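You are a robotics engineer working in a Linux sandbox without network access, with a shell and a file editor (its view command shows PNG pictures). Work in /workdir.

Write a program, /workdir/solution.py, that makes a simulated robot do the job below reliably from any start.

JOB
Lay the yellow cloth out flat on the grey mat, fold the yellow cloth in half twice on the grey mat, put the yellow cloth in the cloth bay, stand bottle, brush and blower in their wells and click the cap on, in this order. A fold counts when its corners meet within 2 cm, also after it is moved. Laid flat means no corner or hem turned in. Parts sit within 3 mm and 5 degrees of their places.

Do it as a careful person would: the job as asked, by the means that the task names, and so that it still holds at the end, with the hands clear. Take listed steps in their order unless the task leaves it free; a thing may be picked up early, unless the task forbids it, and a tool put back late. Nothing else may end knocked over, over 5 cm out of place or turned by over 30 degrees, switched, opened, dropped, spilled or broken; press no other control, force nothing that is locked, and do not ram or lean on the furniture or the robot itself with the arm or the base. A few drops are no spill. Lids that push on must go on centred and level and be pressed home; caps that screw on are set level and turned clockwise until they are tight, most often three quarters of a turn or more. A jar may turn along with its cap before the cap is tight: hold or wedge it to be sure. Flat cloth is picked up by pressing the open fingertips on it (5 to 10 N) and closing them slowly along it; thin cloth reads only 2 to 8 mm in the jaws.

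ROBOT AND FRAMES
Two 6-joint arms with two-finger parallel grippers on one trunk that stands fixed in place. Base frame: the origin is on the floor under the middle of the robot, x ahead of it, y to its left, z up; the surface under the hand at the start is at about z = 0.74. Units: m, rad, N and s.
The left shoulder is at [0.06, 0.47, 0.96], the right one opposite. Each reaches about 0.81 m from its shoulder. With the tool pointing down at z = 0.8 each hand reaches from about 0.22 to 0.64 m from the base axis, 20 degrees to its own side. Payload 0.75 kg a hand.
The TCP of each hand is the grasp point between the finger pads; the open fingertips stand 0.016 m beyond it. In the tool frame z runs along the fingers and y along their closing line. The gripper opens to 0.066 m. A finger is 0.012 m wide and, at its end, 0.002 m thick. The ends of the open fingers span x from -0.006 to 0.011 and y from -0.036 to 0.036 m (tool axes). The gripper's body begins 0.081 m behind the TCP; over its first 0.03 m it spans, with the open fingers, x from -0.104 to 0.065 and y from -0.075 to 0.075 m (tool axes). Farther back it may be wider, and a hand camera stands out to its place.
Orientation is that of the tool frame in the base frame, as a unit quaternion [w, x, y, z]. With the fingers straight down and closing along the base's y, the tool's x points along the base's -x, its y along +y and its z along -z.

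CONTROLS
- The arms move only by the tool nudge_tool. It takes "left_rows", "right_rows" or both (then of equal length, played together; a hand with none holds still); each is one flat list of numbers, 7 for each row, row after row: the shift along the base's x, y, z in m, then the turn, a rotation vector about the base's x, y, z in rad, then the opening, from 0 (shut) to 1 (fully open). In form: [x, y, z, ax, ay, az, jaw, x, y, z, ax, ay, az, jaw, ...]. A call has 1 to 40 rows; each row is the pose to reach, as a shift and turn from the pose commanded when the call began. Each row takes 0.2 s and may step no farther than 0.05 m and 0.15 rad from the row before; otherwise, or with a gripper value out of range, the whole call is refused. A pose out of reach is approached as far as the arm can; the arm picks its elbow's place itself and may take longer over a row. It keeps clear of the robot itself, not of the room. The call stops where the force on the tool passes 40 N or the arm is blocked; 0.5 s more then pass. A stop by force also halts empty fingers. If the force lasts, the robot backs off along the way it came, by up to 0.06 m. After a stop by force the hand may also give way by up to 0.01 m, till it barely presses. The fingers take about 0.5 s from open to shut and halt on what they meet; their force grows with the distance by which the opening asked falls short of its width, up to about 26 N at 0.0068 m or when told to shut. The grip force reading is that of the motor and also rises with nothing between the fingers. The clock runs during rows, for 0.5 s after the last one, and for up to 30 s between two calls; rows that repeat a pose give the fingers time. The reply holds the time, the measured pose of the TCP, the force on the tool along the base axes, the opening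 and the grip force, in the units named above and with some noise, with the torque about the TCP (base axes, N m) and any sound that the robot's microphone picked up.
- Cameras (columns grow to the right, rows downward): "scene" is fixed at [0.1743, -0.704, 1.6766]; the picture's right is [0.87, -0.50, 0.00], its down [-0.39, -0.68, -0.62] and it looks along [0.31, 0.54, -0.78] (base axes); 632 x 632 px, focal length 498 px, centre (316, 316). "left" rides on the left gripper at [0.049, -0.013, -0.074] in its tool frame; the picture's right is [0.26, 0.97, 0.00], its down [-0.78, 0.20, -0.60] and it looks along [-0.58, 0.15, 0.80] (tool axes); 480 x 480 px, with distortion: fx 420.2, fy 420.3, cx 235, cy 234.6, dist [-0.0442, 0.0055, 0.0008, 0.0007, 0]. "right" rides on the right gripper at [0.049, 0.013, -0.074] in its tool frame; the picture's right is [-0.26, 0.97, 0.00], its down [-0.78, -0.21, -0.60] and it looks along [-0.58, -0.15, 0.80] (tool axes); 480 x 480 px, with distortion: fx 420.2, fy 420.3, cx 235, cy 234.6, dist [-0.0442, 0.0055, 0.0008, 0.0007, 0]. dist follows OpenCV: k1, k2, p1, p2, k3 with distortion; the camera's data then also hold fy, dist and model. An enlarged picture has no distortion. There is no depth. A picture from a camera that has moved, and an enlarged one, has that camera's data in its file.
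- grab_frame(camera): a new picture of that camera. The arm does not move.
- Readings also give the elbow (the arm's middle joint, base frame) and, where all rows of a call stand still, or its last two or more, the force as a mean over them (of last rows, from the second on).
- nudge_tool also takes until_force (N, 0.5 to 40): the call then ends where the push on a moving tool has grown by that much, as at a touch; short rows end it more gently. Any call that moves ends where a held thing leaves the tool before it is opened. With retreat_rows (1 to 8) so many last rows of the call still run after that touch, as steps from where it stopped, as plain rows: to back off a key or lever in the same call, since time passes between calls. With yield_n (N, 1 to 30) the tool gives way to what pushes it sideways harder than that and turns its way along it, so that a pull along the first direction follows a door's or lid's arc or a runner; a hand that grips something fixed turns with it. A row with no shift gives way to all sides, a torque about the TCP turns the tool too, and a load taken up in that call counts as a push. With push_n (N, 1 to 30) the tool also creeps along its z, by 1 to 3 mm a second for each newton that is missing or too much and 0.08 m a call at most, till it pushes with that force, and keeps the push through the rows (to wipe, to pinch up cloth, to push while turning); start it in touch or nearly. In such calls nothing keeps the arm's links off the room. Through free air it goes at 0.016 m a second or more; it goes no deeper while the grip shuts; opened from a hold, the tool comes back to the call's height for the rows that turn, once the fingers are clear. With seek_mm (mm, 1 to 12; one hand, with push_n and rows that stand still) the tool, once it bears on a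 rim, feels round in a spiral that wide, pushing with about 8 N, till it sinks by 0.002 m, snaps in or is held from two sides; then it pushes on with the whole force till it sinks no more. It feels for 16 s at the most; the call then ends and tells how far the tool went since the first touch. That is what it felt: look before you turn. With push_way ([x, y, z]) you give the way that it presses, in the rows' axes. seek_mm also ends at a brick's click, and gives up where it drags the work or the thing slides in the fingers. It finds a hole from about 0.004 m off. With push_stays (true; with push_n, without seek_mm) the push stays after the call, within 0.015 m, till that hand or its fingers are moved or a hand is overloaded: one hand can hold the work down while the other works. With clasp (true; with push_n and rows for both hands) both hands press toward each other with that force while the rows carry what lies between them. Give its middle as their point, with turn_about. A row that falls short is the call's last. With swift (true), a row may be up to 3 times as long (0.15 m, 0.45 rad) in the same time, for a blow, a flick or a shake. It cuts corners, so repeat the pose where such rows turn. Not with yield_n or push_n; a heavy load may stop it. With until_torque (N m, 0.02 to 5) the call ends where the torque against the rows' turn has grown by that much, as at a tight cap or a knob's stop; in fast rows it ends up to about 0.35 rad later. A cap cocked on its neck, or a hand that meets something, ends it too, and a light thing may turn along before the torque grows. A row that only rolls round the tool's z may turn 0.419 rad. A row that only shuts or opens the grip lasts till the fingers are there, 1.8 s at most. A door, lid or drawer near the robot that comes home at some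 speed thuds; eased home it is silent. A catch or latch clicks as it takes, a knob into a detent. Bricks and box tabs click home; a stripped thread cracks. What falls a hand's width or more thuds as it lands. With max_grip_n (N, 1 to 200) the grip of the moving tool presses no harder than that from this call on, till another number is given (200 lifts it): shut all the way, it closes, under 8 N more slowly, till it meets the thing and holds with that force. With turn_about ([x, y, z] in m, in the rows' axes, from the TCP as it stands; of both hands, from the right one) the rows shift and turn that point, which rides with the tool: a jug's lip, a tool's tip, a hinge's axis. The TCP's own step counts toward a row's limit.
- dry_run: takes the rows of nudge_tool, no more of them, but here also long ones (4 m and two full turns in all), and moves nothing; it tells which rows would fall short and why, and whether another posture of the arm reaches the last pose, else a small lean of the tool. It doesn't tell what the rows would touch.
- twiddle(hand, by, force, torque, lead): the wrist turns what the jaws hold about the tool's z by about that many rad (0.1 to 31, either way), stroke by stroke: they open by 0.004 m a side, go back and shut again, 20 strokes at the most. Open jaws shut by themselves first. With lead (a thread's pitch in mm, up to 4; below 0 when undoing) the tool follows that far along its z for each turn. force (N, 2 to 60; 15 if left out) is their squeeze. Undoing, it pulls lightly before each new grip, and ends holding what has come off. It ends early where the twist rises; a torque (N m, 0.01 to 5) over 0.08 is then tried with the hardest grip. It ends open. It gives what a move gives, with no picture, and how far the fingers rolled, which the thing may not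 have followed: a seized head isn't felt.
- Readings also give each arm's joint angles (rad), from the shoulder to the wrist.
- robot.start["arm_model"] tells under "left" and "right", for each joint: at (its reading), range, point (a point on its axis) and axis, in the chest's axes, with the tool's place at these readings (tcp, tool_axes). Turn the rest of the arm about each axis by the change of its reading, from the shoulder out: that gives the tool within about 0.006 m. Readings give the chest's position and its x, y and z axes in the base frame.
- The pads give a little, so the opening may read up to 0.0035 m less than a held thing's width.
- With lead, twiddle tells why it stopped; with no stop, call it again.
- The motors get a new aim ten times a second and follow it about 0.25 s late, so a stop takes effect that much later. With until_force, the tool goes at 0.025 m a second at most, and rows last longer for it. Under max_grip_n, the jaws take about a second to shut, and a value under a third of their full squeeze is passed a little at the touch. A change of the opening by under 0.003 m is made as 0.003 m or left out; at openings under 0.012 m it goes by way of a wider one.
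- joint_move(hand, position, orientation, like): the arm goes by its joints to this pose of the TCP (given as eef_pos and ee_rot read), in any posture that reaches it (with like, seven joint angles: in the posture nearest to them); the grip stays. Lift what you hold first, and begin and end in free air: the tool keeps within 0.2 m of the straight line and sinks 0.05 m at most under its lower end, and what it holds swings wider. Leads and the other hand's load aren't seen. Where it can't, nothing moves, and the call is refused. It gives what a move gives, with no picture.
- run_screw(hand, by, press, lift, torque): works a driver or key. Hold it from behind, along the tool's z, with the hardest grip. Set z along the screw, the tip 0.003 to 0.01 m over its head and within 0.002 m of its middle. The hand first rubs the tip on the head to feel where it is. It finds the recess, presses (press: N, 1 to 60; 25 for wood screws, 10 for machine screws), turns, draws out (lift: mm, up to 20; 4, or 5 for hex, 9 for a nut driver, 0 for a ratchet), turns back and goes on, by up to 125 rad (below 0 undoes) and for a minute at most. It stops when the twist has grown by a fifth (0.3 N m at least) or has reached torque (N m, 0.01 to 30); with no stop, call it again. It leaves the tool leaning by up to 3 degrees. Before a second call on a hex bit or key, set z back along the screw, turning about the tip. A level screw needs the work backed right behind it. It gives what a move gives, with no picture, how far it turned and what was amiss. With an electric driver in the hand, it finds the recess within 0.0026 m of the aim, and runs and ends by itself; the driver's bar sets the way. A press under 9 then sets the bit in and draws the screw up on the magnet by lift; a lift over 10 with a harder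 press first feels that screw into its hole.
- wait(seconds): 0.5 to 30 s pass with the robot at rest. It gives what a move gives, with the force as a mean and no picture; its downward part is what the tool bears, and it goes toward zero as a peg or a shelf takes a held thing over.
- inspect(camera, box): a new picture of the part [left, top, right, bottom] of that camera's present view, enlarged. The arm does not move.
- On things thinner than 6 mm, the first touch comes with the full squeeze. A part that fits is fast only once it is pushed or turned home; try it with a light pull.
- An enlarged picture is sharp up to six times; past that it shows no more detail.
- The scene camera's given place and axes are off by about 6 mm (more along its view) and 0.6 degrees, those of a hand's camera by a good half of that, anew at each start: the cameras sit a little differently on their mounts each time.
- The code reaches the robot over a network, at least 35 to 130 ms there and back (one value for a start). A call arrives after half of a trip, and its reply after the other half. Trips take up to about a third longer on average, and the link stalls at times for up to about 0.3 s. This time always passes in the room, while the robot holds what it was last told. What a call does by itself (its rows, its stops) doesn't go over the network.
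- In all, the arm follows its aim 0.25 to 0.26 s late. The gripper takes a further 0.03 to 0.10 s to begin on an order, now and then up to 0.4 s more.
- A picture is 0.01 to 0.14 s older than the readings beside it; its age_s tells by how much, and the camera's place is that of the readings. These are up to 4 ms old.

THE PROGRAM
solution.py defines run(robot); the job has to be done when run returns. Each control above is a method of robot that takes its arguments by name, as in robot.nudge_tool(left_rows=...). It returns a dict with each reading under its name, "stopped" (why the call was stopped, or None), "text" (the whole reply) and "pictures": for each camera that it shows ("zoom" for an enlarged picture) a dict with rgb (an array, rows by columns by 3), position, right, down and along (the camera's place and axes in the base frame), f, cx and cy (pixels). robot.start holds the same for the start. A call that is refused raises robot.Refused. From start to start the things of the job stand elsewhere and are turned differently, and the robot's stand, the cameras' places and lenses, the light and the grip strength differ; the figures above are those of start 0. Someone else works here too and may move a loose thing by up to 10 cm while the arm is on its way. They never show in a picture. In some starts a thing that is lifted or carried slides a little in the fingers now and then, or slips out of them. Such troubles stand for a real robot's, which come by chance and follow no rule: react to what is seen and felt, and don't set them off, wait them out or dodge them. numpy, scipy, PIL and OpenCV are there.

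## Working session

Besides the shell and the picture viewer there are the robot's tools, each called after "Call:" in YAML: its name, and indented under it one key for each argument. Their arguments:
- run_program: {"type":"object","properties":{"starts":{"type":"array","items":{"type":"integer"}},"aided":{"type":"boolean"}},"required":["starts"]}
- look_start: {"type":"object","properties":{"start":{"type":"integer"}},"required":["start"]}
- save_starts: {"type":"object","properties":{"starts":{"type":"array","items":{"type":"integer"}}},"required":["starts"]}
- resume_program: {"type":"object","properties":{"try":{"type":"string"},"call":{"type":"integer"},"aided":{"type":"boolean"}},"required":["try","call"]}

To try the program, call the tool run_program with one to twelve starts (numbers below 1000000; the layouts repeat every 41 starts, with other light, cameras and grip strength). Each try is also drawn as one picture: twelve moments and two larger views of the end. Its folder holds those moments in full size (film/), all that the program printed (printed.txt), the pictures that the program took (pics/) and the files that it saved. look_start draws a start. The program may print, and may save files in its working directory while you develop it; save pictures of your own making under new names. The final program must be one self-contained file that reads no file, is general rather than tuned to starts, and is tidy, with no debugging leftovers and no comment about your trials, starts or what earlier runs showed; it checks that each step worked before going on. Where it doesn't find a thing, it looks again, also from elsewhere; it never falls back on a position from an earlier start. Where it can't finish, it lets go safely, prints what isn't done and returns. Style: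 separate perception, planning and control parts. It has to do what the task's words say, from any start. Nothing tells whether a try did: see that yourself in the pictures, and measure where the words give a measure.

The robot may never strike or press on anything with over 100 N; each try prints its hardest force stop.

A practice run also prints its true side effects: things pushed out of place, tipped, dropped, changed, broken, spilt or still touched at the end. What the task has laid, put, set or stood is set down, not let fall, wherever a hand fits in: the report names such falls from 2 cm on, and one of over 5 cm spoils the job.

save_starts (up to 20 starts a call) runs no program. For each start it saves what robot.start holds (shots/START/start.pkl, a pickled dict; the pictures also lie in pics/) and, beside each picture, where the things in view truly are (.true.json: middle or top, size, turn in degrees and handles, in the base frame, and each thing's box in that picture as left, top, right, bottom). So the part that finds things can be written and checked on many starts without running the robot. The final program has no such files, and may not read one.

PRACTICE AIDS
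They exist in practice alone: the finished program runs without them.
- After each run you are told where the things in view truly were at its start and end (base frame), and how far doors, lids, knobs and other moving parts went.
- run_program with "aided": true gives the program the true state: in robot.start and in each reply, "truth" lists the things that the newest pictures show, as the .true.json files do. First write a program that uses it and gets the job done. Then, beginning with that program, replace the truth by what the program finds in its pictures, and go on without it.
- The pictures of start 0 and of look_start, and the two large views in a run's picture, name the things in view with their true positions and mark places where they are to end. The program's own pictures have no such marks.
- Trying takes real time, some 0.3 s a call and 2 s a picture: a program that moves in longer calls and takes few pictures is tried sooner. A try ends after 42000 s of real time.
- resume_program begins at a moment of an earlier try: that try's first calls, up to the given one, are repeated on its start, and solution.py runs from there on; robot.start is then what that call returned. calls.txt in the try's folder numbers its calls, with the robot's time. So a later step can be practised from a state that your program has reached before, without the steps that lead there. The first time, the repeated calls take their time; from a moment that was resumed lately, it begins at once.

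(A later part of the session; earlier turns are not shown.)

```bash
cd /workdir; cat src/n_cloth.py
```

```text
# ======================================================================================================
# Control: the cloth
# ======================================================================================================
class Tidying:
    """What has been tried on the cloth since it was last laid."""

    def __init__(self):
        self.draws, self.unskews, self.swings, self.swept = 0, 0, 0, set()
        self.way, self.trailed = 1, {}  # of the last draw: its way, and what the faulty corners at its trailing end lacked
        self.laid_skew = None


class ClothWork:
    """Spreads, folds and stows the cloth."""

    def __init__(self, rig):
        self.rig, self.room, self.calibration = rig, rig.room, rig.calibration
        self.middle = self.calibration.mat([0.0, 0.3, TABLE])  # where the cloth is looked for first
        self.worn, self.opposite = [], False  # where corners were last let go, and whether they were opposite ones
        self.turned = False  # whether the last lay turned the cloth over, which leaves the held hem folded on top
        self.tried = Tidying()
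        self.trust_corners = False  # whether the cloth has already been laid anew for a corner that looked blunt
        self.shakes = 0  # how often it has been shaken out
        self.missed = LEVEL  # where a close look last failed to show a tip
        self.views = []  # each hand's last picture for an outline
        self.held = {}  # by hand: the bearing that the held tip points to, from the bearing that the hand faces

    # ------------------------------------------------------------------------------------------ looking
    def outline(self, hands=HANDS, distance=0.46, z=TABLE + 0.002):
        """The cloth's outline, from as many pictures as it takes to see all round it."""
        rig, views = self.rig, []
        elsewhere = [self.calibration.mat([x, y, TABLE]) for x, y in ((0, 0), (0, 0.35), (0, -0.3), (0, 0.6), (0.25, 0.35))]
        targets = {hand: self.middle - 0.03 * unit(at_height(self.middle - SHOULDER[hand], 0)) for hand in hands}
        for tries in range(8):
            views += rig.sight(targets, distance, swing=0.4 * (tries % 3 - 1) * (tries > 1))
            outline = Outline(views, self.calibration, z)
            if not outline.found and not elsewhere:
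                break
            wanted = [elsewhere.pop(0)] if not outline.found else [
                gap for gap in outline.gaps() if all(norm(gap - rig.tip(hand)) > 0.12 for hand in self.held)]
            if outline.found:
                self.middle, self.views = outline.centre, list({view.camera: view for view in views}.values())
                if not wanted or tries >= 3:
                    return outline
            targets = {min(hands, key=lambda hand: norm(point - SHOULDER[hand])): point for point in wanted[::-1]}
        raise Failed("the cloth is not to be seen")

    def close_look(self, hand, z=TABLE + 0.004):
        return Outline([self.rig.look(hand)], self.calibration, z)

    def blunt_corners(self, square):
        """The places of the corners that enlarged pictures show cut short."""
        rig, places, self.angles = self.rig, [], []
        views = self.views + [rig.look("scene")]
        for place in (0, 16, 32, 48):
            corner, angles = square.rim[place], {}
            if square.lack[place] > 0.02 or place in self.tried.swept and square.lack[place] < 0.0065:
                continue
            for view in views:
                if top_view(view, circle(*corner[:2], 0.012, TABLE, 6), self.calibration.arm)[1].all():
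                    angle = Outline([rig.magnify(view, corner)], self.calibration, detail=corner).bluntness(corner)
                    self.angles.append((place, view.camera, angle))
                    angles.update({} if angle is None else {view.camera: angle})
            if angles and (min(angles.values()) > 2.16 or angles.get("scene", 0) > 2.27):
                places.append(place)
        return places

    # ------------------------------------------------------------------------------------------ holding
    def holds(self):
        return {hand: Hold.of(hand, self.rig.tool(hand)) for hand in self.held}

    def grips(self, hand, least=0.0006):
        return least < self.rig.opening[hand] < 0.012

    def approach(self, holds, jaws=None):
        """Bring the hands over their holds, open unless `jaws` says otherwise; an idle hand gets out of the way."""
        goals = {hand: self.rig.arm(hand).joints(hover_over(hold)) for hand, hold in holds.items()}
        goals.update({hand: resting_joints(self.room, hand) for hand in HANDS if hand not in holds and hand not in self.held})
        self.rig.travel(goals, hold=1, jaws=jaws or {hand: 1.0 for hand in holds})

    def touch(self, holds, jaws, push):
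        """From the hover, set the fingertips down and press."""
        rig = self.rig
        rig.glide({hand: [hold.pose.shifted(0.016 * UP)] for hand, hold in holds.items()}, 0.08, jaws=jaws)
        rig.settle({hand: hold.pose.shifted(0.013 * UP) for hand, hold in holds.items()}, 0.002, 2)
        rig.glide({hand: [hold.pose.shifted(0.002 * UP)] for hand, hold in holds.items()}, 0.05)
        rig.grip(jaws, 3, push_n=push, push_way=[0, 0, -1])

    def pinch(self, holds, jaws, push=6.0, rows=4):
        """Press the fingertips down and close them over so many rows."""
        rig = self.rig
        self.touch(holds, jaws, push)
        for _ in range(2):
            closing = {hand: [(1e-4 * (k % 2) * UP, LEVEL, max(0, rig.jaw[hand] * (1 - (k + 1) / rows))) for k in range(rows + 2)]
                       for hand in holds}
            if not rig.send(closing):
                break
        self.held.update({hand: 0.0 for hand in holds})

    def slide_jaws(self, stays, jaw, rows, still=1, rise=0.0, lean=0.0, **options):
        """Open or shut the jaws while one finger keeps its place: the one on the side `stays`, by hand.

        Meanwhile that finger rises by `rise`, and the hand leans towards it by `lean`."""
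        rig, tracks, jaws = self.rig, {}, {}
        times = np.minimum(1, np.arange(1, rows + still + 1) / rows)
        for hand, way in stays.items():
            start, first = Hold.of(hand, rig.tool(hand)), max(rig.jaw[hand], rig.opening[hand] / JAW_SPAN)
            side = np.sign(start.pose.r[:, 1] @ way)
            pivot = start.tip + side * max(first * JAW_SPAN, 0.003) / 2 * start.pose.r[:, 1]
            tracks[hand], jaws[hand] = [], first + times * (jaw - first)
            for t, opening in zip(times, jaws[hand] * JAW_SPAN):
                hold = start.at(start.tip, start.lean + lean * t ** 2 * way)
                hold = hold.at(pivot + t ** 2 * rise * UP - side * max(opening, 0.003) / 2 * hold.pose.r[:, 1])
                tracks[hand].append(rig.arm(hand).joints(hold.pose, rig.joints[hand]))
            if any(q is None for q in tracks[hand]):
                return rig.grip({hand: jaw for hand in stays}, rows, **options)
        return rig.play({hand: np.array(track) for hand, track in tracks.items()}, jaws, **options)

    def pinch_tips(self, tips, turn=0.0):
        """Pinch tips of the cloth, after a close look at each; a weak pinch is tried again, deeper and wider."""
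        rig = self.rig
        joints = rig.joints if self.held else None
        plans = {hand: plan_tip_pinch(self.room, hand, tip, turn, joints) for hand, tip in tips.items()}
        if None in plans.values():
            raise Failed("a corner is out of reach")
        holds = {hand: plan[0] for hand, plan in plans.items()}
        self.approach(holds)
        for hand, tip in tips.items():
            close = Outline([rig.look(hand)], self.calibration)
            near = [other for other in (close.tips if close.found else []) if norm(other.point - tip.point) < 0.025]
            if near:
                shift = min(near, key=lambda other: norm(other.point - tip.point) - 0.01 * other.score).point - tip.point
                moved = holds[hand].at(holds[hand].tip + shift)
                holds[hand] = moved if rig.arm(hand).joints(moved.pose) is not None else holds[hand]
            elif (not close.found or norm(close.points - tip.point).min() > 0.035) and norm(tip.point - self.missed) > 0.02:
                self.missed = tip.point
                raise Failed("the corner is no longer there")
        self.pinch(holds, {hand: tip.opening / JAW_SPAN for hand, tip in tips.items()})
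        again = {hand: hold.at(hold.tip - 0.011 * tips[hand].out) for hand, hold in holds.items() if not self.grips(hand, FIRM_PINCH)}
        if again:
            rig.grip({hand: 0.3 for hand in again}, 2)
            rig.withdraw(again, 0.02)
            self.pinch(again, {hand: tips[hand].opening / JAW_SPAN + 0.12 for hand in again}, 8.0)
        if not all(self.grips(hand) for hand in holds):
            raise Failed("a pinch came up empty")
        self.held.update({hand: bearing(tip.out) - holds[hand].facing for hand, tip in tips.items()})

    def carry(self, stages, speed=0.14):
        """Move the holding hands through stages; fails if the cloth leaves one of them."""
        rig = self.rig
        poses = plan_carry(self.room, rig.joints, stages)
        for _ in range(3):
            stopped = rig.glide(poses, speed)
            if not all(self.grips(hand) for hand in poses):
                raise Failed("the cloth slipped out")
            if not stopped:
                return
            reached = np.sum([[rig.tool(hand).gap(pose)[0] for pose in way] for hand, way in poses.items()], 0).argmin()
            poses = {hand: way[min(reached + 1, len(way) - 1):] for hand, way in poses.items()}
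        raise Failed("the hands were stopped: " + stopped)

    def lay(self, ends, way, length, travel, trail, fullness=1.6, speed=0.11):
        """Lift the cloth clear, and lay it along `way` until the hands are at `ends`."""
        for less in np.arange(0, 0.12, 0.015):
            stages = lay_stages(ends, way, length, travel - less, trail, fullness)
            if can_hold(self.room, stages[0]):
                break
        rising = blend(self.holds(), stages[0], 0.15)
        self.carry([{hand: hold.at(at_height(hold.tip, stages[0][hand].tip[2])) for hand, hold in rising.items()}, stages[0]])
        self.rig.wait(0.8)
        self.carry(stages[1:], speed)

    def release(self, jaw, away=None):
        """Open the holding hands, each moving `away` meanwhile, and draw them back along their fingers."""
        rig, hands = self.rig, list(self.held)
        self.held = {}
        if away:
            rig.shift({hand: [away[hand]] for hand in hands}, 0.03, {hand: jaw for hand in hands})
        else:
            rig.grip({hand: jaw for hand in hands}, 2)
        rig.withdraw(hands)

    def put_down(self):
        """After a failure: lower what is still held to the table, and let go."""
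        empty = {hand: self.held.pop(hand) for hand in list(self.held) if not self.grips(hand)}
        if empty:
            self.rig.grip({hand: 0.5 for hand in empty})
            self.rig.withdraw(empty)
        if len(self.held) == 1:
            self.rig.rest(*(hand for hand in HANDS if hand not in self.held))
        holds = self.holds()
        if holds:
            middle = np.mean([hold.tip for hold in holds.values()], 0)
            height = middle[2] - TABLE
            goal = np.array([self.calibration.mat.p[0] - 0.08, 0.0 if len(holds) == 2 else -0.1 * SIDE[next(iter(holds))], 0.0])
            shift = at_height(goal - middle, 0) * min(1.0, height / 0.1) if height > 0.03 else LEVEL
            self.carry([{hand: hold.at(at_height(hold.tip + shift, TABLE + 0.012)) for hand, hold in holds.items()}])
            self.worn, self.opposite = [self.rig.tip(hand) for hand in holds], False
            self.release(0.6)

    # ---------------------------------------------------------------------------------------- spreading
    def span(self):
        return norm(self.rig.tip("left") - self.rig.tip("right"))

    def corner_holds(self, middle, way, span, height):
        """Holds for two corners that lead the cloth along `way`, each hand turned as its corner would have it."""
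        holds = {}
        for hand, hold in self.holds().items():
            tip = at_height(middle - SIDE[hand] * span / 2 * LEFTWARD, TABLE + height)
            facing = hold.facing + wrap(bearing(way - SIDE[hand] * LEFTWARD) - hold.facing - self.held[hand])
            home = bearing(tip - SHOULDER[hand])
            holds[hand] = Hold(tip, np.clip(facing, home - 2.2, home + 2.2))
        return holds

    def take_from_heap(self, outline):
        """Draw the likeliest corner out to the right, and take the end of the hem that trails from it as well."""
        rig, mat = self.rig, self.calibration.mat
        hand, tip = first_corner(self.room, outline, self.worn)
        self.pinch_tips({hand: tip})
        place = np.array([mat.p[0] - 0.07, -0.03, TABLE])
        if hand == "left":
            self.drag("left", place + 0.012 * UP, 0.1)
            self.release(0.6)
            self.middle = place + 0.12 * LEFTWARD
            self.pinch_tips({"right": self.outline(["left"], 0.4).tip_near(place - 0.02 * LEFTWARD)})
        for hang in (True,) if self.worn else (False, True):
            self.drag("right", place - (0.17 if hang else 0.07) * LEFTWARD + 0.07 * UP, 0.07, 0.5 * LEFTWARD, hang)
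            self.middle = at_height(rig.tip("right") + 0.17 * LEFTWARD, TABLE)
            outline = self.outline(["left"], 0.42)
            tip = second_corner(self.room, outline, rig.tip("right"), rig.joints, hang)
            if tip is not None:
                self.pinch_tips({"left": tip})
                return outline
        raise Failed("no second corner is in reach")

    def drag(self, hand, goal, lift, lean=LEVEL, hang=False):
        """Lift a held tip and draw it to the goal, where it points to the right. With `hang`, the cloth first hangs from it."""
        hold = self.holds()[hand]
        home = bearing(goal - SHOULDER[hand])
        end = Hold(goal, np.clip(hold.facing + wrap(-np.pi / 2 - hold.facing - self.held[hand]), home - 1.9, home + 1.9), lean)
        if hang:
            self.lay({hand: end}, -LEFTWARD, 0.29, 0.36, 0.0, speed=0.16)
        else:
            ways = [hold.towards(end, t) for t in (0.25, 0.7)]
            self.carry([{hand: way.at(at_height(way.tip, TABLE + lift))} for way in ways] + [{hand: end}])

    def stretch(self, middle, way):
        """Draw the two held corners apart until the cloth between them is taut. Gives their distance."""
        self.carry([self.corner_holds(middle, way, max(0.2, min(self.span(), 0.27)), 0.1)])
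        for _ in range(10):
            before = self.span()
            self.rig.grip({"left": 0.0}, 10, push_n=3, push_way=[0, 1, 0])
            if not all(self.grips(hand) for hand in HANDS):
                raise Failed("the cloth slipped out")
            if self.span() < before + 0.006 or self.span() > 0.35:
< truncated lines 256-361 >
...y > 0 else (16, 32)) if place in faults}

    def tidy(self, outline, square):
        """The next step with cloth that lies about square. Gives whether it needs none."""
        tried, lack = self.tried, square.lack
        faults = square.faults(0.008 + 0.0007 * tried.draws)
        if self.turned:  # the corners that are to be held next must be open
            ears = [place for place in faults if place % 16 == 0 and 0.012 < lack[place] < 0.035 and square.support > 0.55
                    and all(norm(square.rim[place] - point) > 0.09 for point in self.worn)]
            self.sweep_corners(square, ears) or self.lay_anew(outline, square)
            return False
        hopeless = tried.swings or square.support < 0.42 or max(lack[8], lack[40]) > 0.025
        ears = [place for place in faults if place % 16 == 0 and lack[place] < 0.04 and (place in tried.trailed or tried.draws >= 2)]
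        if not hopeless and self.sweep_corners(square, ears):
            return False
        blunt = [] if hopeless or self.trust_corners or square.support < 0.6 or faults and not tried.draws else self.blunt_corners(square)
        stuck = any(lack[place] > max(0.0125, 0.8 * before) for place, before in tried.trailed.items())
        if hopeless or stuck or blunt and tried.draws >= 2 or faults and lack.max() > (0.07, 0.05, 0.035, 0.02, 0)[min(tried.draws, 4)]:
            self.trust_corners |= bool(blunt) and not faults
            self.lay_anew(outline, square)
            return False
        tried.laid_skew = square.skew if tried.laid_skew is None else tried.laid_skew
        skew = square.skew + np.clip(0.8 * tried.laid_skew, -0.0175, 0.0175)  # some of the skew comes back in folding
        if faults or blunt or (not tried.draws and lack.max() > 0.006) or (tried.draws < 6 and not self.on_mat(outline.points)):
            self.draw_over(outline, square, faults + blunt)
        elif abs(skew) > 0.016 and tried.unskews < 2:
            tried.unskews += 1
            self.stroke(plan_unskew(self.room, outline, square, skew + 0.019 * np.sign(skew)))
        else:
            return True
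        return False

    def spread(self, deadline):
        """Lay the cloth and tidy it, again and again, until it is flat on the mat. Gives its outline."""
        self.tried, self.trust_corners = Tidying(), False
        while self.rig.clock < deadline:
            outline = self.outline()
            trusted = -unit(np.mean(self.worn, 0) - outline.centre) if self.worn and not self.tried.draws else self.tried.way * AHEAD
            square = Square(outline, trusted) if outline.area > 0.62 * CLOTH_SIDE ** 2 else None
            try:
                if square is None or square.support < 0.3:
                    self.lay_anew(outline, None)
                elif self.tidy(outline, square):
                    return outline
            except Failed as trouble:
                print("spreading:", trouble)
                self.put_down()
        raise Failed("the cloth does not lie flat")

    # ------------------------------------------------------------------------------------------ folding
    def fold_first(self, outline):
        """Pinch the cloth at the middles of its left and right edges, lift it, turn it, and lay both halves down together.

        The strip then points at the robot, with its fold on the right."""
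        sheet = Sheet(outline)
        near_right, far_right, far_left, near_left = sheet.corners
        edges = {"left": (near_left + far_left) / 2, "right": (near_right + far_right) / 2}
        drift = {"left": -0.002, "right": 0.0055}  # of a pinch, ahead
        points = {hand: edge + SIDE[hand] * 0.011 * sheet.across - drift[hand] * sheet.ahead for hand, edge in edges.items()}
        holds = plan_fold_pinches(self.room, points, np.pi / 2)
        self.approach(holds)
        offsets = [self.close_look(hand).offset(edge, -SIDE[hand] * sheet.across) for hand, edge in edges.items()]
        if any(offset is None or abs(offset) > 0.008 for offset in offsets):
            raise Failed("the cloth is no longer there")
        self.pinch(holds, {hand: 0.55 for hand in HANDS})
        self.rig.shift({hand: [0.012 * UP] for hand in HANDS}, 0.02)
        if not all(self.grips(hand) for hand in holds):
            raise Failed("a pinch came up empty")
        crease, turn = strip_place(self.room), wrap(np.pi - bearing(points["left"] - points["right"]))
        ends = {hand: Hold(crease + SIDE[hand] * (self.span() / 2 + 0.001) * AHEAD + 0.008 * UP, hold.facing + turn)
                for hand, hold in holds.items()}
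        near = ends["left"]  # at the end of its reach this hand cannot lean back, so it comes down early and draws the rest
        self.lay({**ends, "left": near.at(near.tip + [0.004, 0.05, 0.013])}, -LEFTWARD, 0.142, 0.175, 0.45, 1.0)
        self.carry([{"left": near.at(near.tip + more, 0.45 * LEFTWARD)} for more in ([0.001, 0.02, 0.012], [0, 0, 0.001])], 0.06)
        self.release(0.2, {hand: -0.004 * LEFTWARD for hand in HANDS})
        self.middle = crease + 0.065 * LEFTWARD

    def place_strip(self, outline):
        """The strip's outline, after drawing it back to where both hands reach its ends if it has left that place."""
        strokes = plan_strip_drag(self.room, Sheet(outline))
        if strokes is None:
            return outline
        self.stroke(strokes)
        self.middle = strip_place(self.room) + 0.065 * LEFTWARD
        return self.outline(distance=0.38)

    def scoop(self, hand, scoop, skim):
        """From the hover, feel for the mat, skim over it in under the edge, and shut the upper finger on the cloth."""
        rig, floor = self.rig, 0.0
        rig.glide({hand: [scoop.pose(-0.016, 0.012)]}, 0.08)
        for _ in range(2):
            aim = floor - 0.003
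            rig.glide({hand: [scoop.pose(-0.016, aim)]}, 0.04)
            floor = rig.tip(hand)[2] - scoop.pose(0, 0)(TIP)[2]
            if floor > aim + 0.0015:
                break
        for depth in (-0.013, scoop.depth / 2, scoop.depth):
            rig.glide({hand: [scoop.pose(depth, floor + skim + 0.25 * max(0, depth - 0.008))]}, 0.03)
        if self.slide_jaws({hand: -scoop.inward}, 0.0, 4, still=2, rise=0.003):
            rig.grip({hand: 0.0}, 2)
        self.held[hand] = 0.0

    def clamp(self, hand, scoop, thinnest, thickest):
        """Scoop, each time skimming lower, until the jaws read a thickness between these."""
        rig = self.rig
        for skim in (0.001, -0.001, -0.002):
            if hand in self.held:
                self.slip_out(hand, scoop, 0.0)
                rig.glide({hand: [scoop.hover]}, 0.06, jaws={hand: scoop.opening / JAW_SPAN})
            self.scoop(hand, scoop, skim)
            if thinnest < rig.opening[hand] < thickest:
                break

    def clamp_corner(self, strip):
        """Clamp both layers of the strip's open near corner with the left hand. Gives the scoop.

        They lie too flat for that, so the right hand first gathers them into an arch."""
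        rig, way, across, corner = self.rig, strip.ahead, strip.across, strip.corners[3]
        spare = np.clip(2 * (strip.sides[3] - STRIP_WIDTH), 0, 0.012)  # how far one layer may lie short of the other
        for look in (True, False):
            scoop = plan_scoop(self.room, "left", corner + 0.029 * way, -across, way, 0.03 + spare, 0.014 + spare)
            helper = Hold(scoop.edge - (0.027 + scoop.depth) * across, bearing(across), 0.45 * across)
            if look:
                rig.travel({"left": rig.arm("left").joints(scoop.hover), "right": rig.arm("right").joints(hover_over(helper))},
                           hold=1, jaws={"left": scoop.opening / JAW_SPAN, "right": 1.0})
                corner = self.close_look("right").corner(corner, -way, across)
                if corner is None:
                    raise Failed("the cloth is no longer there")
        self.touch({"right": helper}, {"right": 0.76}, 6.0)
        rig.grip({"right": 0.545}, 3)
        self.clamp("left", scoop, 0.0018, 0.0055)
        rig.shift({"right": [0.006 * UP]}, 0.03)
        rig.grip({"right": 1.0})
        rig.withdraw(["right"])
        if not self.grips("left"):
            raise Failed("a clamp came up empty")
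        return scoop

    def fold_second(self, outline):
        """Turn the strip's near end over on to its far end, with a clamp on each side."""
        rig, strip = self.rig, Sheet(outline)
        way, across = strip.ahead, strip.across
        left = self.clamp_corner(strip)
        right = Scoop(strip.corners[0] + 0.024 * way, across, way, 0.036, 0.03, slant=0.0)
        self.pinch_edge("right", right.edge, across, right.opening / JAW_SPAN)
        rig.glide({"left": [rig.tool("left").shifted(0.008 * UP + 0.004 * across)],
                   "right": [plan_lean_over(self.room, "right", rig.tip("right") + 0.012 * UP - 0.008 * across, right)]}, 0.06)
        overhang = 0.024 * way + (0.01 + left.depth / 2) * across  # of the held corners beyond the left fingertips, in the end
        corner = strip.corners[2] - 0.004 * way
        back, flips = plan_flips(self.room, rig.joints, {"left": left, "right": right}, corner - overhang)
        if back:
            rig.shift({hand: [-back * way] for hand in HANDS}, 0.05)
        rig.glide({hand: poses[:-2] for hand, poses in flips.items()}, 0.1)
        self.meet_corner({hand: poses[-2:] for hand, poses in flips.items()}, corner - back * way, strip)
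        if not all(self.grips(hand) for hand in HANDS):
            raise Failed("the cloth slipped out")
        self.let_out(left, right)
        self.middle = strip.centre + CLOTH_SIDE / 4 * way

    def meet_corner(self, ways, expected, strip):
        """Come down along these poses, shifted by as much as the strip's far corner is seen to have moved."""
        rig = self.rig
        seen = far_corner(rig.look("left"), expected, strip.ahead, strip.across)
        moved = LEVEL if seen is None else at_height(seen - expected, 0)
        for by in np.linspace(moved * min(1.0, 0.02 / (norm(moved) + 1e-9)), LEVEL, 4):
            shifted = {hand: [pose.shifted(by) for pose in way] for hand, way in ways.items()}
            if all(straight_path(rig.arm(hand), rig.joints[hand], way) is not None for hand, way in shifted.items()):
                break
        rig.glide(shifted, 0.06, hold=1)

    def let_out(self, left, right):
        """Let the folded side go first, then the corners."""
        self.slip_out("right", right, 0.022)
        self.slip_out("left", left, 0.004)
        self.rig.shift({hand: [0.028 * UP + share * left.inward for share in (0, -0.01, -0.02)] for hand in HANDS}, 0.06)
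        self.rig.withdraw(HANDS, 0.03)

    def slip_out(self, hand, scoop, rise):
        """Open a clamp a little, and draw it out sideways."""
        del self.held[hand]
        self.slide_jaws({hand: -scoop.inward}, 0.25, 3)
        self.rig.shift({hand: [rise * UP - (scoop.depth + 0.016) * unit(at_height(self.rig.tool(hand).r[:, 2], 0))]}, 0.04)

    def pinch_edge(self, hand, edge, inward, jaw):
        """Press one fingertip on the cloth and keep it there, while the other pushes the edge against it."""
        rig = self.rig
        for push in (6.0, 5.0, 7.0):
            self.approach({hand: plan_edge_pinch(self.room, hand, edge, inward, jaw * JAW_SPAN)})
            offset = self.close_look(hand, z=TABLE + 0.008).offset(edge, -inward, 0.012)
            if offset is None:
                raise Failed("the cloth is no longer there")
            self.touch({hand: plan_edge_pinch(self.room, hand, edge - offset * inward, inward, jaw * JAW_SPAN)}, {hand: jaw}, push)
            self.slide_jaws({hand: inward}, 0.0, 7, still=2, lean=0.2)
            if self.grips(hand):
                self.held[hand] = 0.0
                return
            rig.shift({hand: [0.006 * UP]}, 0.03, {hand: max(0.3, rig.opening[hand] / JAW_SPAN)})
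            rig.withdraw([hand], 0.04)
        raise Failed("a pinch came up empty")

    # ------------------------------------------------------------------------------------------ stowing
    def clamp_square(self, square):
        """Clamp all layers of the folded cloth at its closed corner, while the left hand holds it down if it can."""
        rig, corner, inward = self.rig, square.corners[0], unit(square.ahead + square.across)
        points = [corner + across * square.across + ahead * square.ahead for ahead in (0.075, 0.05, 0.025) for across in (0.11, 0.13)]
        pin = plan_pin(self.room, "left", points, -0.3 * square.across)
        aside = rig.arm("left").joints(hover_over(pin)) if pin else resting_joints(self.room, "left")
        for look in (True, False):
            scoop = plan_scoop(self.room, "right", corner, inward, np.cross(inward, UP), 0.048, 0.034)
            if look:
                rig.travel({"right": rig.arm("right").joints(scoop.hover), "left": aside},
                           hold=1, jaws={"right": scoop.opening / JAW_SPAN, "left": 0.0})
                seen = self.close_look("right").corner(corner, -square.ahead, -square.across)
                if seen is None:
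                    raise Failed("the cloth is no longer there")
                corner = (corner + seen) / 2 if norm(seen - corner) < 0.012 else seen
        if pin:
            self.touch({"left": pin}, {"left": 0.0}, 5.0)
        self.clamp("right", scoop, 0.0028, 0.011)
        if pin:
            rig.withdraw(["left"], 0.08)
        if not self.grips("right"):
            raise Failed("a clamp came up empty")

    def stow(self, outline):
        """Take the folded cloth by its closed corner, and draw it over the case's wall into the bay."""
        self.clamp_square(Sheet(outline))
        self.carry(stow_stages(self.room, self.holds()["right"]), 0.08)
        self.release(0.35, {"right": 0.004 * UP - 0.006 * unit(self.holds()["right"].lean)})
        self.middle = self.room.case([0, 0, TABLE])

    def shake_out(self, outline, corner):
        """Lift badly folded cloth by its top layer near an open corner, so that it falls open, and lay it down."""
        rig, self.shakes = self.rig, self.shakes + 1
        hold = plan_shake(self.room, Sheet(outline), corner)
        self.approach({"right": hold})
        for jaw, push in ((0.6, 6.0), (0.75, 8.0), (0.5, 10.0)):
            if self.held:
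                rig.grip({"right": 0.3}, 2)
                rig.withdraw(["right"], 0.02)
            self.pinch({"right": hold}, {"right": jaw}, push)
            if self.grips("right", FIRM_PINCH):
                break
        if not self.grips("right"):
            raise Failed("a pinch came up empty")
        place = cloth_place(self.room, -1)
        self.drag("right", at_height(place - 0.06 * LEFTWARD, TABLE + 0.012), 0.0, hang=True)
        self.worn, self.opposite, self.turned, self.tried = [rig.tip("right")], False, False, Tidying()
        self.release(0.6)
        self.middle = place + 0.05 * LEFTWARD
```

```bash
cd /workdir; sed -n 254,364p src/n_cloth.py; cat src/q_job.py
```

```text
                raise Failed("the cloth slipped out")
            if self.span() < before + 0.006 or self.span() > 0.35:
                break
        return self.span()

    def lay_anew(self, outline, square):
        """Lay the cloth by a pair of good corners. First it is turned if they are out of reach, or opened if it lies doubled."""
        if square is not None:
            pairs = side_candidates(outline, square, self.worn, self.turned)
        elif self.opposite:
            pairs = apex_candidates(outline, self.worn)
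        elif self.worn and lies_doubled(outline):
            return self.shake_out(outline, (3 - self.shakes) % 4)
        else:
            pairs = edge_candidates(outline, self.worn, self.turned) if self.worn else []
        best, a, b = max(pairs, key=lambda pair: pair[0], default=(0, None, None))
        may_swing = pairs and outline.area > 0.4 * CLOTH_SIDE ** 2 and self.tried.swings < 2
        tips = choose_pair(self.room, [pair for pair in pairs if pair[0] > 0.35 * best or not may_swing], outline.centre)
        if tips is None and may_swing:
            return self.swing(outline, (a.point + b.point) / 2)
        return self.spread_once(outline, tips, square is not None)

    def spread_once(self, outline, tips, lies_open):
        """Take two corners, let the cloth hang from them, and lay it down again, with each face up in turn.

        What is turned under comes on top when the cloth is turned over, and there it unrolls as it trails.
        Held by opposite corners, it is laid so that the other two show."""
        if tips is None:
            self.turned = self.opposite = False
            outline = self.take_from_heap(outline)
        else:
            self.pinch_tips(tips, edge_turn(tips))
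        out = AHEAD if leads_ahead(self.rig.tip("left"), self.rig.tip("right"), outline.centre) else -AHEAD
        span, self.tried = 0.305 - sum(0.014 if tip.square else 0.022 for tip in (tips or {}).values()), Tidying()
        if not lies_open or tips is None or self.span() < span - 0.02:
            span = self.stretch(np.array([cloth_place(self.room, -1)[0], -0.02, 0]), out) - 0.008
        self.opposite = span > 0.297
        self.turned = not (self.turned or self.opposite)
        way = -AHEAD if self.opposite else -out if self.turned else out
        for end, travel in lay_places(self.room, way, not (self.turned or self.opposite)):
            ends = self.corner_holds(end, out, span - 0.006, 0.016 if self.turned else 0.006)
            if can_hold(self.room, ends):
                break
        self.lay(ends, way, 0.275 if self.turned else 0.285, travel, 0.3 * (way[0] < 0), 1.25, 0.15)
        self.worn = [end.tip + 0.01 * unit(way - SIDE[hand] * LEFTWARD) for hand, end in ends.items()]
        self.release(0.5)
        self.middle = at_height(end - 0.14 * way, TABLE)

    def stroke(self, strokes, speed=0.05):
        """Press the shut fingertips down and slide them along."""
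        rig, shut = self.rig, {hand: 0.0 for hand in strokes}
        firsts, lasts = ({hand: holds[k] for hand, holds in strokes.items()} for k in (0, -1))
        self.approach(firsts, shut)
        self.touch(firsts, shut, 5.0)
        for ahead in (1, -1, -1):
            rig.glide({hand: [hold.at(at_height(hold.tip, rig.tip(hand)[2])).pose for hold in holds[ahead:]]
                       for hand, holds in strokes.items()}, speed, push_n=5.0, push_way=[0, 0, -1])
            if all(norm((rig.tip(hand) - last.tip)[:2]) < 0.002 for hand, last in lasts.items()):
                break
        rig.glide({hand: [rig.tool(hand).shifted(0.015 * UP), hover_over(last)] for hand, last in lasts.items()}, 0.1)

    def swing(self, outline, edge):
        """Turn the cloth on the mat, for the side at the point `edge` to come within reach."""
        self.tried.swings += 1
        strokes, motion = plan_swing(self.room, outline, edge)
        self.stroke(strokes, 0.07)
        self.worn, self.middle = [motion(point) for point in self.worn], motion(outline.centre)

    def sweep(self, hand, first, last):
        """Push a corner that is turned in on top back out with a skimming finger, and bend its crease the other way."""
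        rig, jaws = self.rig, {hand: 0.032 / JAW_SPAN}
        self.approach({hand: first}, jaws)
        rig.glide({hand: [first.pose.shifted(0.011 * UP)]}, 0.08)
        rig.settle({hand: first.pose.shifted(0.011 * UP)}, 0.002, 2)
        rig.glide({hand: [last.pose.shifted(0.011 * UP)]}, 0.05)
        rig.glide({hand: [last.pose]}, 0.04)
        rig.grip(jaws, 3, push_n=6.0, push_way=[0, 0, -1])
        rig.grip({hand: 0.025 / JAW_SPAN}, 3)
        rig.shift({hand: [0.03 * UP, 0.02 * UP]}, 0.08)
        rig.withdraw([hand], 0.025)

    def sweep_corners(self, square, places):
        """Sweep those of these corners that are in reach and have not been swept. Gives whether there were any."""
        plans = {place: plan_sweep(self.room, square, place) for place in places if place not in self.tried.swept}
        for place, plan in plans.items():
            if plan:
                self.tried.swept.add(place)
                self.sweep(*plan)
        return any(plans.values())

    def draw(self, outline, square, middle):
        """Draw the cloth over the mat. That pulls out its pleats, and unrolls what is turned under at its trailing end."""
        self.stroke(plan_drag(self.room, outline, square, middle))
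        self.worn, self.middle = [point + middle - square.pose.p for point in self.worn], middle

    def on_mat(self, points):
        return np.abs(self.calibration.mat.inv()(points)[:, :2]).max() < MAT_HALF + 0.003

    def draw_over(self, outline, square, faults):
        """Draw the cloth so that its worst fault trails, or else the way that there is room for."""
        tried = self.tried
        worst = square.rim[max(faults, key=lambda place: square.lack[place])] if faults and tried.draws else LEVEL
        goals = {way: draw_goal(self.room, square, way, 0.01 + 2 * square.lack.max()) for way in (1, -1)}
        way = 1 if worst[0] < square.pose.p[0] else -1
        tried.way = way if way * (goals[way] - square.pose.p)[0] > 0.012 else -way
        tried.draws += 1
        self.draw(outline, square, goals[tried.way])
        tried.trailed = {place: square.lack[place] for place in ((0, 48) if tried.way > 0 else (16, 32)) if place in faults}

    def tidy(self, outline, square):
        """The next step with cloth that lies about square. Gives whether it needs none."""
# ======================================================================================================
# The job
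# ======================================================================================================
class Job:
    """The steps in their order. Each begins with a look at what the one before has left."""
    CLOTH_TIME = 1500  # s; after that the cloth is given up
    REFOLD_TIME = 1000  # s; after that a doubtful fold is let stand

    def __init__(self, robot):
        self.rig = Rig(robot)
        self.cloth = self.parts = None
        self.stage = 0  # of the cloth: 0 not folded, 1 folded once, 2 folded twice, 3 brought to the bay
        self.doubts = []
        self.undone = ["lay the cloth flat, fold it twice and put it in the bay"] + [
            f"stand the {name} in its well" for name in WELLS] + ["click the cap on"]

    def check_fold(self, outline, deep, allowed, what):
        """Whether the cloth has the outline of an even fold; late in the job, a fair one will do."""
        excess = Sheet(outline).excess(deep, STRIP_WIDTH)
        if excess > allowed and self.rig.clock > self.REFOLD_TIME and excess < 0.06:
            self.doubts.append(f"{what} may be uneven")
            return True
        return excess <= allowed

    def start_anew(self, outline, open_corner, why):
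        self.stage = 0
        self.cloth.shake_out(outline, open_corner)
        raise Failed(why)

    def advance_cloth(self):
        """The cloth's next step. Gives whether it is seen folded in the bay."""
        cloth, room = self.cloth, self.rig.room
        if self.stage == 0:
            self.doubts = []
            cloth.fold_first(cloth.spread(self.CLOTH_TIME))
        elif self.stage == 1:
            outline = cloth.outline(distance=0.38)
            if not self.check_fold(outline, CLOTH_SIDE - 0.003, 0.028, "the first fold"):
                self.start_anew(outline, 3, "the first fold is uneven")
            cloth.fold_second(cloth.place_strip(outline))
        elif self.stage == 2:
            self.parts.find_case()
            outline = cloth.outline(distance=0.3)
            if not self.check_fold(outline, STRIP_WIDTH + 0.002, 0.035, "the second fold"):
                self.start_anew(outline, 2, "the second fold is uneven")
            cloth.stow(outline)
        else:
            self.parts.find_case()
            outline = cloth.outline(["right"], 0.3, BAY_FLOOR + 0.004)
            inside = np.abs(room.case.inv()(outline.points[outline.known])[:, :2]).max() < BAY_HALF + 0.006
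            if not (inside and self.check_fold(outline, STRIP_WIDTH + 0.002, 0.035, "the cloth in the bay")):
                self.start_anew(outline, 2, "it does not lie well in the bay")
            return True
        self.stage += 1
        return False

    def pack_cloth(self):
        """A step that fails is tried again; cloth that is not as that step needs it is spread anew."""
        failures = 0
        while True:
            try:
                if self.advance_cloth():
                    break
                failures = 0
            except Failed as trouble:
                print("the cloth:", trouble)
                self.cloth.put_down()
                failures += 1
                if self.rig.clock > self.CLOTH_TIME or failures > 8:
                    raise
                self.stage = self.stage if failures < 4 else 0
        self.rig.room.bay_filled = True

    def do(self):
        self.parts = PartWork(self.rig, survey(self.rig))
        self.cloth = ClothWork(self.rig)
        self.parts.clear_the_way()
        self.pack_cloth()
        self.undone.pop(0)
        for name in PROFILES:
            self.parts.seat(name)
            self.undone.pop(0)

    def stand_clear(self):
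        """Set down what is still held, and take the hands away."""
        for step in ([self.cloth.put_down, lambda: self.rig.rest(*HANDS)] if self.cloth else []):
            try:
                step()
            except (Failed, self.rig.robot.Refused) as trouble:
                print("standing clear:", trouble)


def run(robot):
    job = Job(robot)
    try:
        job.do()
    except (Failed, robot.Refused) as trouble:
        print("Stopped:", trouble)
    job.stand_clear()
    print("; ".join(["Not done: " + ", ".join(job.undone) if job.undone else "Done"] + job.doubts))
```

```bash
cd /workdir; sed -n 1,330p src/l_plan_cloth.py
```

```text
# ======================================================================================================
# Planning: holding and laying the cloth
# ======================================================================================================
LEANS = np.array([LEVEL] + [size * heading(k * np.pi / 6) for size in np.arange(0.08, 1.15, 0.08) for k in range(12)])
STROKE_REACH = 0.675  # from a shoulder, of fingertips on the table


class Hold:
    """Where the fingertips are, the bearing that the hand faces, and the level vector that its fingers lean to."""

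    def __init__(self, tip, facing, lean=LEVEL):
        self.tip, self.facing, self.lean = np.asarray(tip, float), facing, lean
        turn = rot_exp(np.cross(lean, UP)) @ tool_turn(facing)
        self.pose = Pose(self.tip - turn @ TIP, turn)

    @staticmethod
    def of(hand, pose):
        level = at_height(pose.r[:, 2], 0)
        lean = unit(level) * np.arctan2(norm(level), -pose.r[2, 2])
        home = bearing(pose.p - SHOULDER[hand])
        facing = bearing(-rot_exp(np.cross(UP, lean)) @ pose.r[:, 0])
        return Hold(pose(TIP), home + wrap(facing - home), lean)

    def at(self, tip, lean=None):
        return Hold(tip, self.facing, self.lean if lean is None else lean)

    def towards(self, other, t):
        return Hold(*(a + t * (b - a) for a, b in zip((self.tip, self.facing, self.lean), (other.tip, other.facing, other.lean))))


def plan_pinch(room, hand, point, facing, slop=0.0, turn=0.0, joints=None, both_ways=True):
    """A hold with both fingertips level at the point, and its cost; None if there is none.

    The hand faces `facing` or its opposite within `slop`, and must be able to turn by `turn` afterwards."""
    home, options = bearing(point - SHOULDER[hand]), []
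    for flip in (0, np.pi) if both_ways else (0,):
        for off in 0.15 * np.arange(-int(slop / 0.15), int(slop / 0.15) + 1):
            roll = wrap(facing + flip + off - home)
            twist = 0.12 * (abs(roll) + abs(roll + turn)) + 2 * max(0, abs(roll) - 2.2, abs(roll + turn) - 2.2)
            options += [(2 * abs(off) + abs(tilt) + twist, home + roll, tilt) for tilt in np.arange(-0.6, 0.85, 0.1)]
    for cost, facing, tilt in sorted(options):
        hold = Hold(point, facing, tilt * heading(facing))
        if all(room.admits(hand, pose, 0.045, 0.008, joints) is not None for pose in (hold.pose, hover_over(hold))):
            return hold, cost
    return None


def hover_over(hold):
    return hold.pose.shifted(-0.05 * hold.pose.r[:, 2])


def plan_tip_pinch(room, hand, tip, turn=0.0, joints=None):
    """Pinch a tip from its two sides: a ridge that runs out to a corner does not curl it."""
    return plan_pinch(room, hand, tip.point - tip.depth * tip.out, bearing(tip.out), 0.95, turn, joints)


def plan_fold_pinches(room, points, turn, flips=(0, np.pi)):
    """Holds at two points that close across the line between them, leaned apart as far as the arms need."""
    inward = {hand: SIDE[hand] * unit(points["left"] - points["right"]) for hand in HANDS}
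    options = {hand: [] for hand in HANDS}
    for hand, point in points.items():
        home = bearing(point - SHOULDER[hand])
        for roll in (wrap(bearing(inward[hand]) + flip - home) for flip in flips):
            twist = 0.12 * (abs(roll) + abs(roll + turn)) + 2 * max(0, abs(roll) - 2.4, abs(roll + turn) - 2.2)
            for lean in np.arange(-0.2, 0.95, 0.1):
                hold = Hold(point, home + roll, lean * inward[hand])
                ends = [room.admits(hand, pose, 0.04, 0.008) for pose in (hold.pose, hover_over(hold))]
                if all(q is not None for q in ends):
                    options[hand].append((twist + (2 if hand == "left" else 1) * (abs(lean) + lean ** 2), hold, ends[0]))
    for left, right in sorted(product(*options.values()), key=lambda pair: pair[0][0] + pair[1][0]):
        if room.arms_apart({"left": left[2], "right": right[2]}) >= ARM_GAP + 0.015:
            return {"left": left[1], "right": right[1]}
    raise Failed("the cloth is out of reach")


def clear_hold(room, hand, hold, last=LEVEL, joints=None):
    """The hold, leaned no more than reach and clearance need; with the added lean and the joint readings."""
    for extra in LEANS[np.argsort(norm(LEANS) + 0.5 * norm(LEANS - last))]:
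        leaned = hold.at(hold.tip, hold.lean + extra)
        q = room.admits(hand, leaned.pose, 0.022, 0.008, joints)
        if q is not None:
            return leaned, extra, q
    raise Failed(f"the {hand} hand cannot hold the cloth there")


def blend(first, last, t):
    """Holds on the way between two stages; two hands swing round their middle."""
    holds = {hand: first[hand].towards(hold, t) for hand, hold in last.items()}
    if len(holds) == 1:
        return holds
    a, b, now = (at_height(stage["left"].tip - stage["right"].tip, 0) for stage in (first, last, holds))
    line = heading(bearing(a) + t * wrap(bearing(b) - bearing(a))) * ((1 - t) * norm(a) + t * norm(b))
    return {hand: hold.at(hold.tip - SIDE[hand] * (line - now) / 2) for hand, hold in holds.items()}


def plan_carry(room, joints, stages):
    """Poses that take the hands from their joint readings through stages of holds."""
    last = {hand: Hold.of(hand, room.calibration.arm[hand].tool(joints[hand])) for hand in stages[0]}
    poses, extras = {hand: [] for hand in last}, {hand: LEVEL for hand in last}
    for stage in stages:
        steps = 1 + int(max(max(norm(hold.tip - last[hand].tip) / 0.04, abs(hold.facing - last[hand].facing) / 0.25)
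                            for hand, hold in stage.items()))
        for t in np.arange(1, steps + 1) / steps:
            holds = blend(last, stage, t)
            middle = np.mean([hold.tip for hold in holds.values()], 0)
            for apart in np.arange(0, 0.9, 0.12):
                found = {hand: clear_hold(room, hand, hold.at(hold.tip, hold.lean + apart * unit(at_height(middle - hold.tip, 0))),
                                          extras[hand], joints if len(holds) == 1 else None) for hand, hold in holds.items()}
                if len(holds) == 1 or room.arms_apart({hand: found[hand][2] for hand in HANDS}) >= ARM_GAP:
                    break
            for hand, (hold, extras[hand], _) in found.items():
                poses[hand].append(hold.pose)
        last = stage
    return poses


def lay_stages(ends, way, length, travel, trail, fullness=1.6):
    """Stages that lay cloth, hanging `length` below the fingertips, along `way` and keep it taut meanwhile.

    Towards the end the fingers lean back at the cloth by `trail`."""
    angles = np.linspace(0, np.pi / 2, 9)
    curve = [(0.0, 1 + 0.03 / length)] + [(0.06 + 0.94 * np.sin(a) ** (2 / fullness), abs(np.cos(a)) ** (2 / fullness)) for a in angles]
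    return [{hand: end.at(end.tip - travel * (1 - along) * way + high * length * UP, end.lean - trail * max(0, 1 - high) * way)
             for hand, end in ends.items()} for along, high in curve]


def can_hold(room, holds):
    try:
        return all(clear_hold(room, hand, hold) for hand, hold in holds.items())
    except Failed:
        return False


def edge_turn(tips):
    """The turn that brings the edge between the hands' tips across the robot."""
    return wrap(np.pi / 2 - bearing(tips["left"].point - tips["right"].point))


def freshness(tip, worn, turned=False):
    """Corners that were just held are pleated, or folded if the cloth was turned over, and better left to hang."""
    return 1.0 if all(norm(tip.point - point) > 0.06 for point in worn) else 0.3 if turned else 0.75 if tip.square else 0.45


def edge_candidates(outline, worn, turned):
    """Pairs of tips, each with how likely they end one edge of the cloth and are good to hold."""
    pairs = []
    for a, b in permutations(outline.tips, 2):
        edge, span = outline.between(a, b), norm(b.point - a.point)
        if (0.23 if outline.area < 0.45 * CLOTH_SIDE ** 2 else 0.17) < span < 0.345 and len(edge) * outline.CELL < 1.5 * span:
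            bulge = np.abs((edge - a.point) @ np.cross(unit(b.point - a.point), UP)).max()
            ends = np.prod([tip.score * (1 + 0.3 * tip.square) * freshness(tip, worn, turned) for tip in (a, b)])
            pairs.append((ends * np.clip((span - 0.05) / 0.24, 0, 1) * np.exp(-(bulge / 0.055) ** 2), a, b))
    return [pair for pair in pairs if pair[0] > 0.07]


def first_corner(room, outline, worn):
    """The hand and the tip to draw a heap out by. Of an untouched heap, the tip that sticks out most at its near side."""
    options = []
    for tip, hand in product(outline.tips, HANDS):
        plan = plan_tip_pinch(room, hand, tip)
        if plan and worn:
            options.append((tip.score * freshness(tip, worn) * np.exp(-0.3 * plan[1]) * (1.3 if hand == "right" else 1), hand, tip))
        elif plan:
            sticks_out = (tip.point - outline.centre) @ heading(2.8)
            options.append((np.sqrt(tip.score) * np.exp(sticks_out / 0.04) * (1.3 if hand == "left" else 1), hand, tip))
    if not options:
        raise Failed("no corner of the cloth is in reach")
    return max(options, key=lambda option: option[0])[1:]


def second_corner(room, outline, held, joints, hung):
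    """The tip for the left hand, while the right holds cloth that trails from it; or None.

    The end of the near hem is preferred. Once the cloth has hung, its farthest point is a corner for certain."""
    held, options = at_height(held, TABLE), []
    farthest = outline.tip_near(outline.points[norm(outline.points - held).argmax()])
    for tip in outline.tips + [farthest] if hung else [outline.tip_towards(heading(2.65))]:
        apart = norm(tip.point - held)
        plan = apart > 0.13 and plan_tip_pinch(room, "left", tip, 0.0, joints)
        if plan:
            worth = np.sqrt(tip.score) * np.exp(-(max(0, apart - 0.27) / 0.06) ** 2) * np.interp((tip.point - held)[0], [0.04, 0.12], [1, 0.35])
            options.append(((max(worth, 0.55) if tip is farthest or not hung else worth) * np.exp(-0.3 * plan[1]), tip))
    return max((option for option in options if option[0] > 0.03), key=lambda option: option[0], default=(0, None))[1]


def apex_candidates(outline, ends):
    """With two opposite corners lying at `ends`: each of them with the point that lies farthest off their line."""
    offsets = (outline.points - ends[0]) @ np.cross(unit(ends[1] - ends[0]), UP)
    ends = [outline.tip_near(end) for end in ends]
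    apexes = [outline.tip_near(outline.points[k]) for k in (offsets.argmin(), offsets.argmax()) if abs(offsets[k]) > 0.06]
    return [(abs(offsets[apex.index]) * (0.5 + apex.score) * (0.5 + end.score), apex, end)
            for apex in apexes for end in ends if 0.15 < norm(apex.point - end.point) < 0.345]


def leads_ahead(left, right, centre):
    """Whether the edge between two points is the cloth's far one, once it is turned across the robot."""
    return np.cross(left - right, centre - right)[2] > 0


def choose_pair(room, candidates, centre):
    """The best of the pairs of tips that the hands can take, by hand; or None. A near edge gives the longer lays."""
    best = (0.0, None)
    for quality, a, b in sorted(candidates, key=lambda pair: -pair[0]):
        for tips in ({"left": a, "right": b}, {"left": b, "right": a}):
            turn = edge_turn(tips)
            worth = quality * (0.62 if leads_ahead(tips["left"].point, tips["right"].point, centre) else 1)
            if abs(turn) < 2.0 and worth > best[0]:
                plans = [plan_tip_pinch(room, hand, tip, turn) for hand, tip in tips.items()]
                if None not in plans and room.arms_apart({hand: room.calibration.arm[hand].joints(plan[0].pose)
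                                                          for hand, plan in zip(tips, plans)}) > ARM_GAP:
                    value = worth * np.exp(-0.12 * (abs(turn) + plans[0][1] + plans[1][1]))
                    best = max(best, (value, tips), key=lambda option: option[0])
    return best[1]


def side_candidates(outline, square, worn, turned):
    """The ends of each side of a cloth that lies about square, with how good they are to hold."""
    tips = [outline.tip_near(outline.points[norm(outline.points - corner).argmin()]) for corner in square.corners]
    worth = [np.exp(-norm(tip.point - corner) / 0.03 - min(lack, 0.025) / 0.03) * freshness(tip, worn, turned)
             for tip, corner, lack in zip(tips, square.corners, square.lack[::16])]
    return [(worth[k - 1] * worth[k], tips[k - 1], tips[k]) for k in range(4)]


def plan_stroke(room, hand, points, lean=LEVEL, turn=0.0):
    """Holds for the shut fingertips at the points of a stroke, leaned about as asked and turning on the way; or None."""
    home, holds = bearing(points[0] - SHOULDER[hand]), []
    facings = home + wrap(bearing(points[-1] - points[0]) + np.pi / 2 - home, np.pi) + turn * np.linspace(-0.5, 0.5, len(points))
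    order = 1 if norm(points[0] - SHOULDER[hand]) > norm(points[-1] - SHOULDER[hand]) else -1  # the far end first
    for point, facing in list(zip(points, facings))[::order]:
        options = (Hold(point, facing, other) for other in lean + LEANS[norm(LEANS + lean) < 0.9])
        holds.append(next((hold for hold in options if all(room.admits(hand, pose, 0.0, 0.005) is not None
                                                           for pose in (hold.pose, hover_over(hold)))), None))
        if holds[-1] is None:
            return None
        lean = holds[-1].lean
    return holds[::order]


def plan_strokes(room, choices, turn=0.0):
    """For each hand, the stroke through the first of its lists of points that it reaches."""
    strokes = {hand: next(filter(None, (plan_stroke(room, hand, points, LEVEL, turn) for points in lists)), None)
               for hand, lists in choices.items()}
    if None in strokes.values() or any(room.arms_apart({hand: room.calibration.arm[hand].joints(hold.pose)
                                                        for hand, hold in zip(strokes, holds)}) < ARM_GAP for holds in zip(*strokes.values())):
        raise Failed("the cloth is out of reach")
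    return strokes


def plan_pin(room, hand, points, leaning):
    """A hold for the shut fingertips to keep the cloth down with, at the first of the points in reach; or None."""
    strokes = (plan_stroke(room, hand, [point, point + 1e-4 * LEFTWARD], leaning) for point in points)
    return next((stroke[0] for stroke in strokes if stroke), None)


def stroke_start(outline, square, corner):
    """Where a fingertip has a firm hold on the cloth beside a corner."""
    return outline.points[norm(outline.points - square.corners[corner]).argmin()] - 0.028 * square.outward(16 * corner)


def plan_drag(room, outline, square, middle):
    """Strokes beside the two leading corners that draw the cloth ahead or back, until it lies squared up at `middle`."""
    mat, way, choices = room.calibration.mat, np.sign((middle - square.pose.p)[0]), {}
    for hand, corner in zip(HANDS, (2, 1) if way > 0 else (3, 0)):
        start = stroke_start(outline, square, corner)
        end = middle + mat.r @ ([way * CLOTH_SIDE / 2, -SIDE[hand] * (CLOTH_SIDE / 2 + 0.001), 0] + square.pose.r.T @ (start - square.corners[corner]))
        choices[hand] = [np.array([start, end]) - way * inset * AHEAD for inset in np.arange(0, 0.06, 0.006)]
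    return plan_strokes(room, choices)


def plan_swing(room, outline, edge):
    """Strokes that turn the cloth, by a quarter turn at most, so that the side at the point `edge` faces the robot.

    Gives also the motion of the cloth, which ends where both hands reach it."""
    mat, centre = room.calibration.mat, Pose(at_height(outline.centre, TABLE), np.eye(3))
    turn = np.clip(wrap(np.pi - bearing(edge - centre.p)), -np.pi / 2, np.pi / 2)
    shift = np.array([min(mat.p[0] - 0.005, room_ahead(room, (-0.2, 0.2), 0.21)), -0.03, TABLE]) - centre.p
    motions = [Pose(centre.p + t * shift, rot_z(t * turn)) @ centre.inv() for t in np.linspace(0, 1, 6)]
    inner, choices = outline.inner(0.02), {}
    for hand in HANDS:
        outward = inner @ heading(-SIDE[hand] * np.pi / 2 - turn / 2)
        outmost = inner[(outward - 5 * np.maximum(0, norm((inner - SHOULDER[hand])[:, :2]) - STROKE_REACH)).argmax()]
        arcs = (np.array([motion(outmost + share * (centre.p - outmost)) for motion in motions]) for share in np.arange(0, 0.6, 0.08))
        choices[hand] = [arc for arc in arcs if arc[:, 0].min() > mat.p[0] - MAT_HALF]
    return plan_strokes(room, choices, turn), motions[-1]


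def plan_sweep(room, square, place):
    """A hand and its holds, open along the diagonal, from behind a corner that is turned in to its tip; or None."""
    corner, out = square.rim[place], square.outward(place)
    length = np.clip(2 * square.lack[place] + 0.016, 0.052, 0.1)
    for hand, inset in product(HANDS if corner[1] > square.pose.p[1] else HANDS[::-1], (0.03, 0.036)):
        plan = plan_pinch(room, hand, corner - inset * out, bearing(out) + np.pi / 2, 0.3)
        if plan:
            first = plan[0].at(plan[0].tip - length * out)
            if all(room.admits(hand, pose, 0.035, 0.008) is not None for pose in (first.pose, hover_over(first))):
                return hand, first, plan[0]
    return None


def plan_unskew(room, outline, square, skew):
    """Strokes that draw two opposite corners apart, so far as to take this much skew out of the cloth."""
    length, choices = CLOTH_SIDE * abs(skew) / np.sqrt(8), {}
    for hand, corner in zip(HANDS, (3, 1) if skew > 0 else (2, 0)):
        start, out = stroke_start(outline, square, corner), square.outward(16 * corner)
        choices[hand] = [np.array([start, start + length * out]) - inset * AHEAD for inset in np.arange(0, 0.08, 0.008)]
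    return plan_strokes(room, choices)


def plan_strip_drag(room, strip):
    """Strokes at both ends of the strip that draw it to its place; None if it lies near enough to that."""
    lies = Pose(strip.centre, np.column_stack([strip.ahead, strip.across, UP]))
    place = Pose(strip_place(room) + 0.0625 * LEFTWARD, np.eye(3))
    if max(norm(lies(end) - place(end)) for end in np.outer([-0.15, 0.15], AHEAD)) < 0.03:
        return None
    side = np.sign((place.p - lies.p)[1])
    return plan_strokes(room, {hand: [[frame([SIDE[hand] * 0.125, side * out, 0]) for frame in (lies, place)] for out in (0.05, 0.025, 0.0)]
                               for hand in HANDS})


class Clamp:
    """A hand that comes from the side, for a grip on the cloth's two faces.

    The fingers lean by `lean` to the bearing `azimuth`; with `roll` at a quarter turn, one is over the other."""

    def __init__(self, tip, azimuth, lean, roll):
        self.tip, self.azimuth, self.lean, self.roll = tip, azimuth, lean, roll
        self.pose = Hold(tip, azimuth + roll, lean * heading(azimuth)).pose

    @staticmethod
    def of(hand, pose):
```

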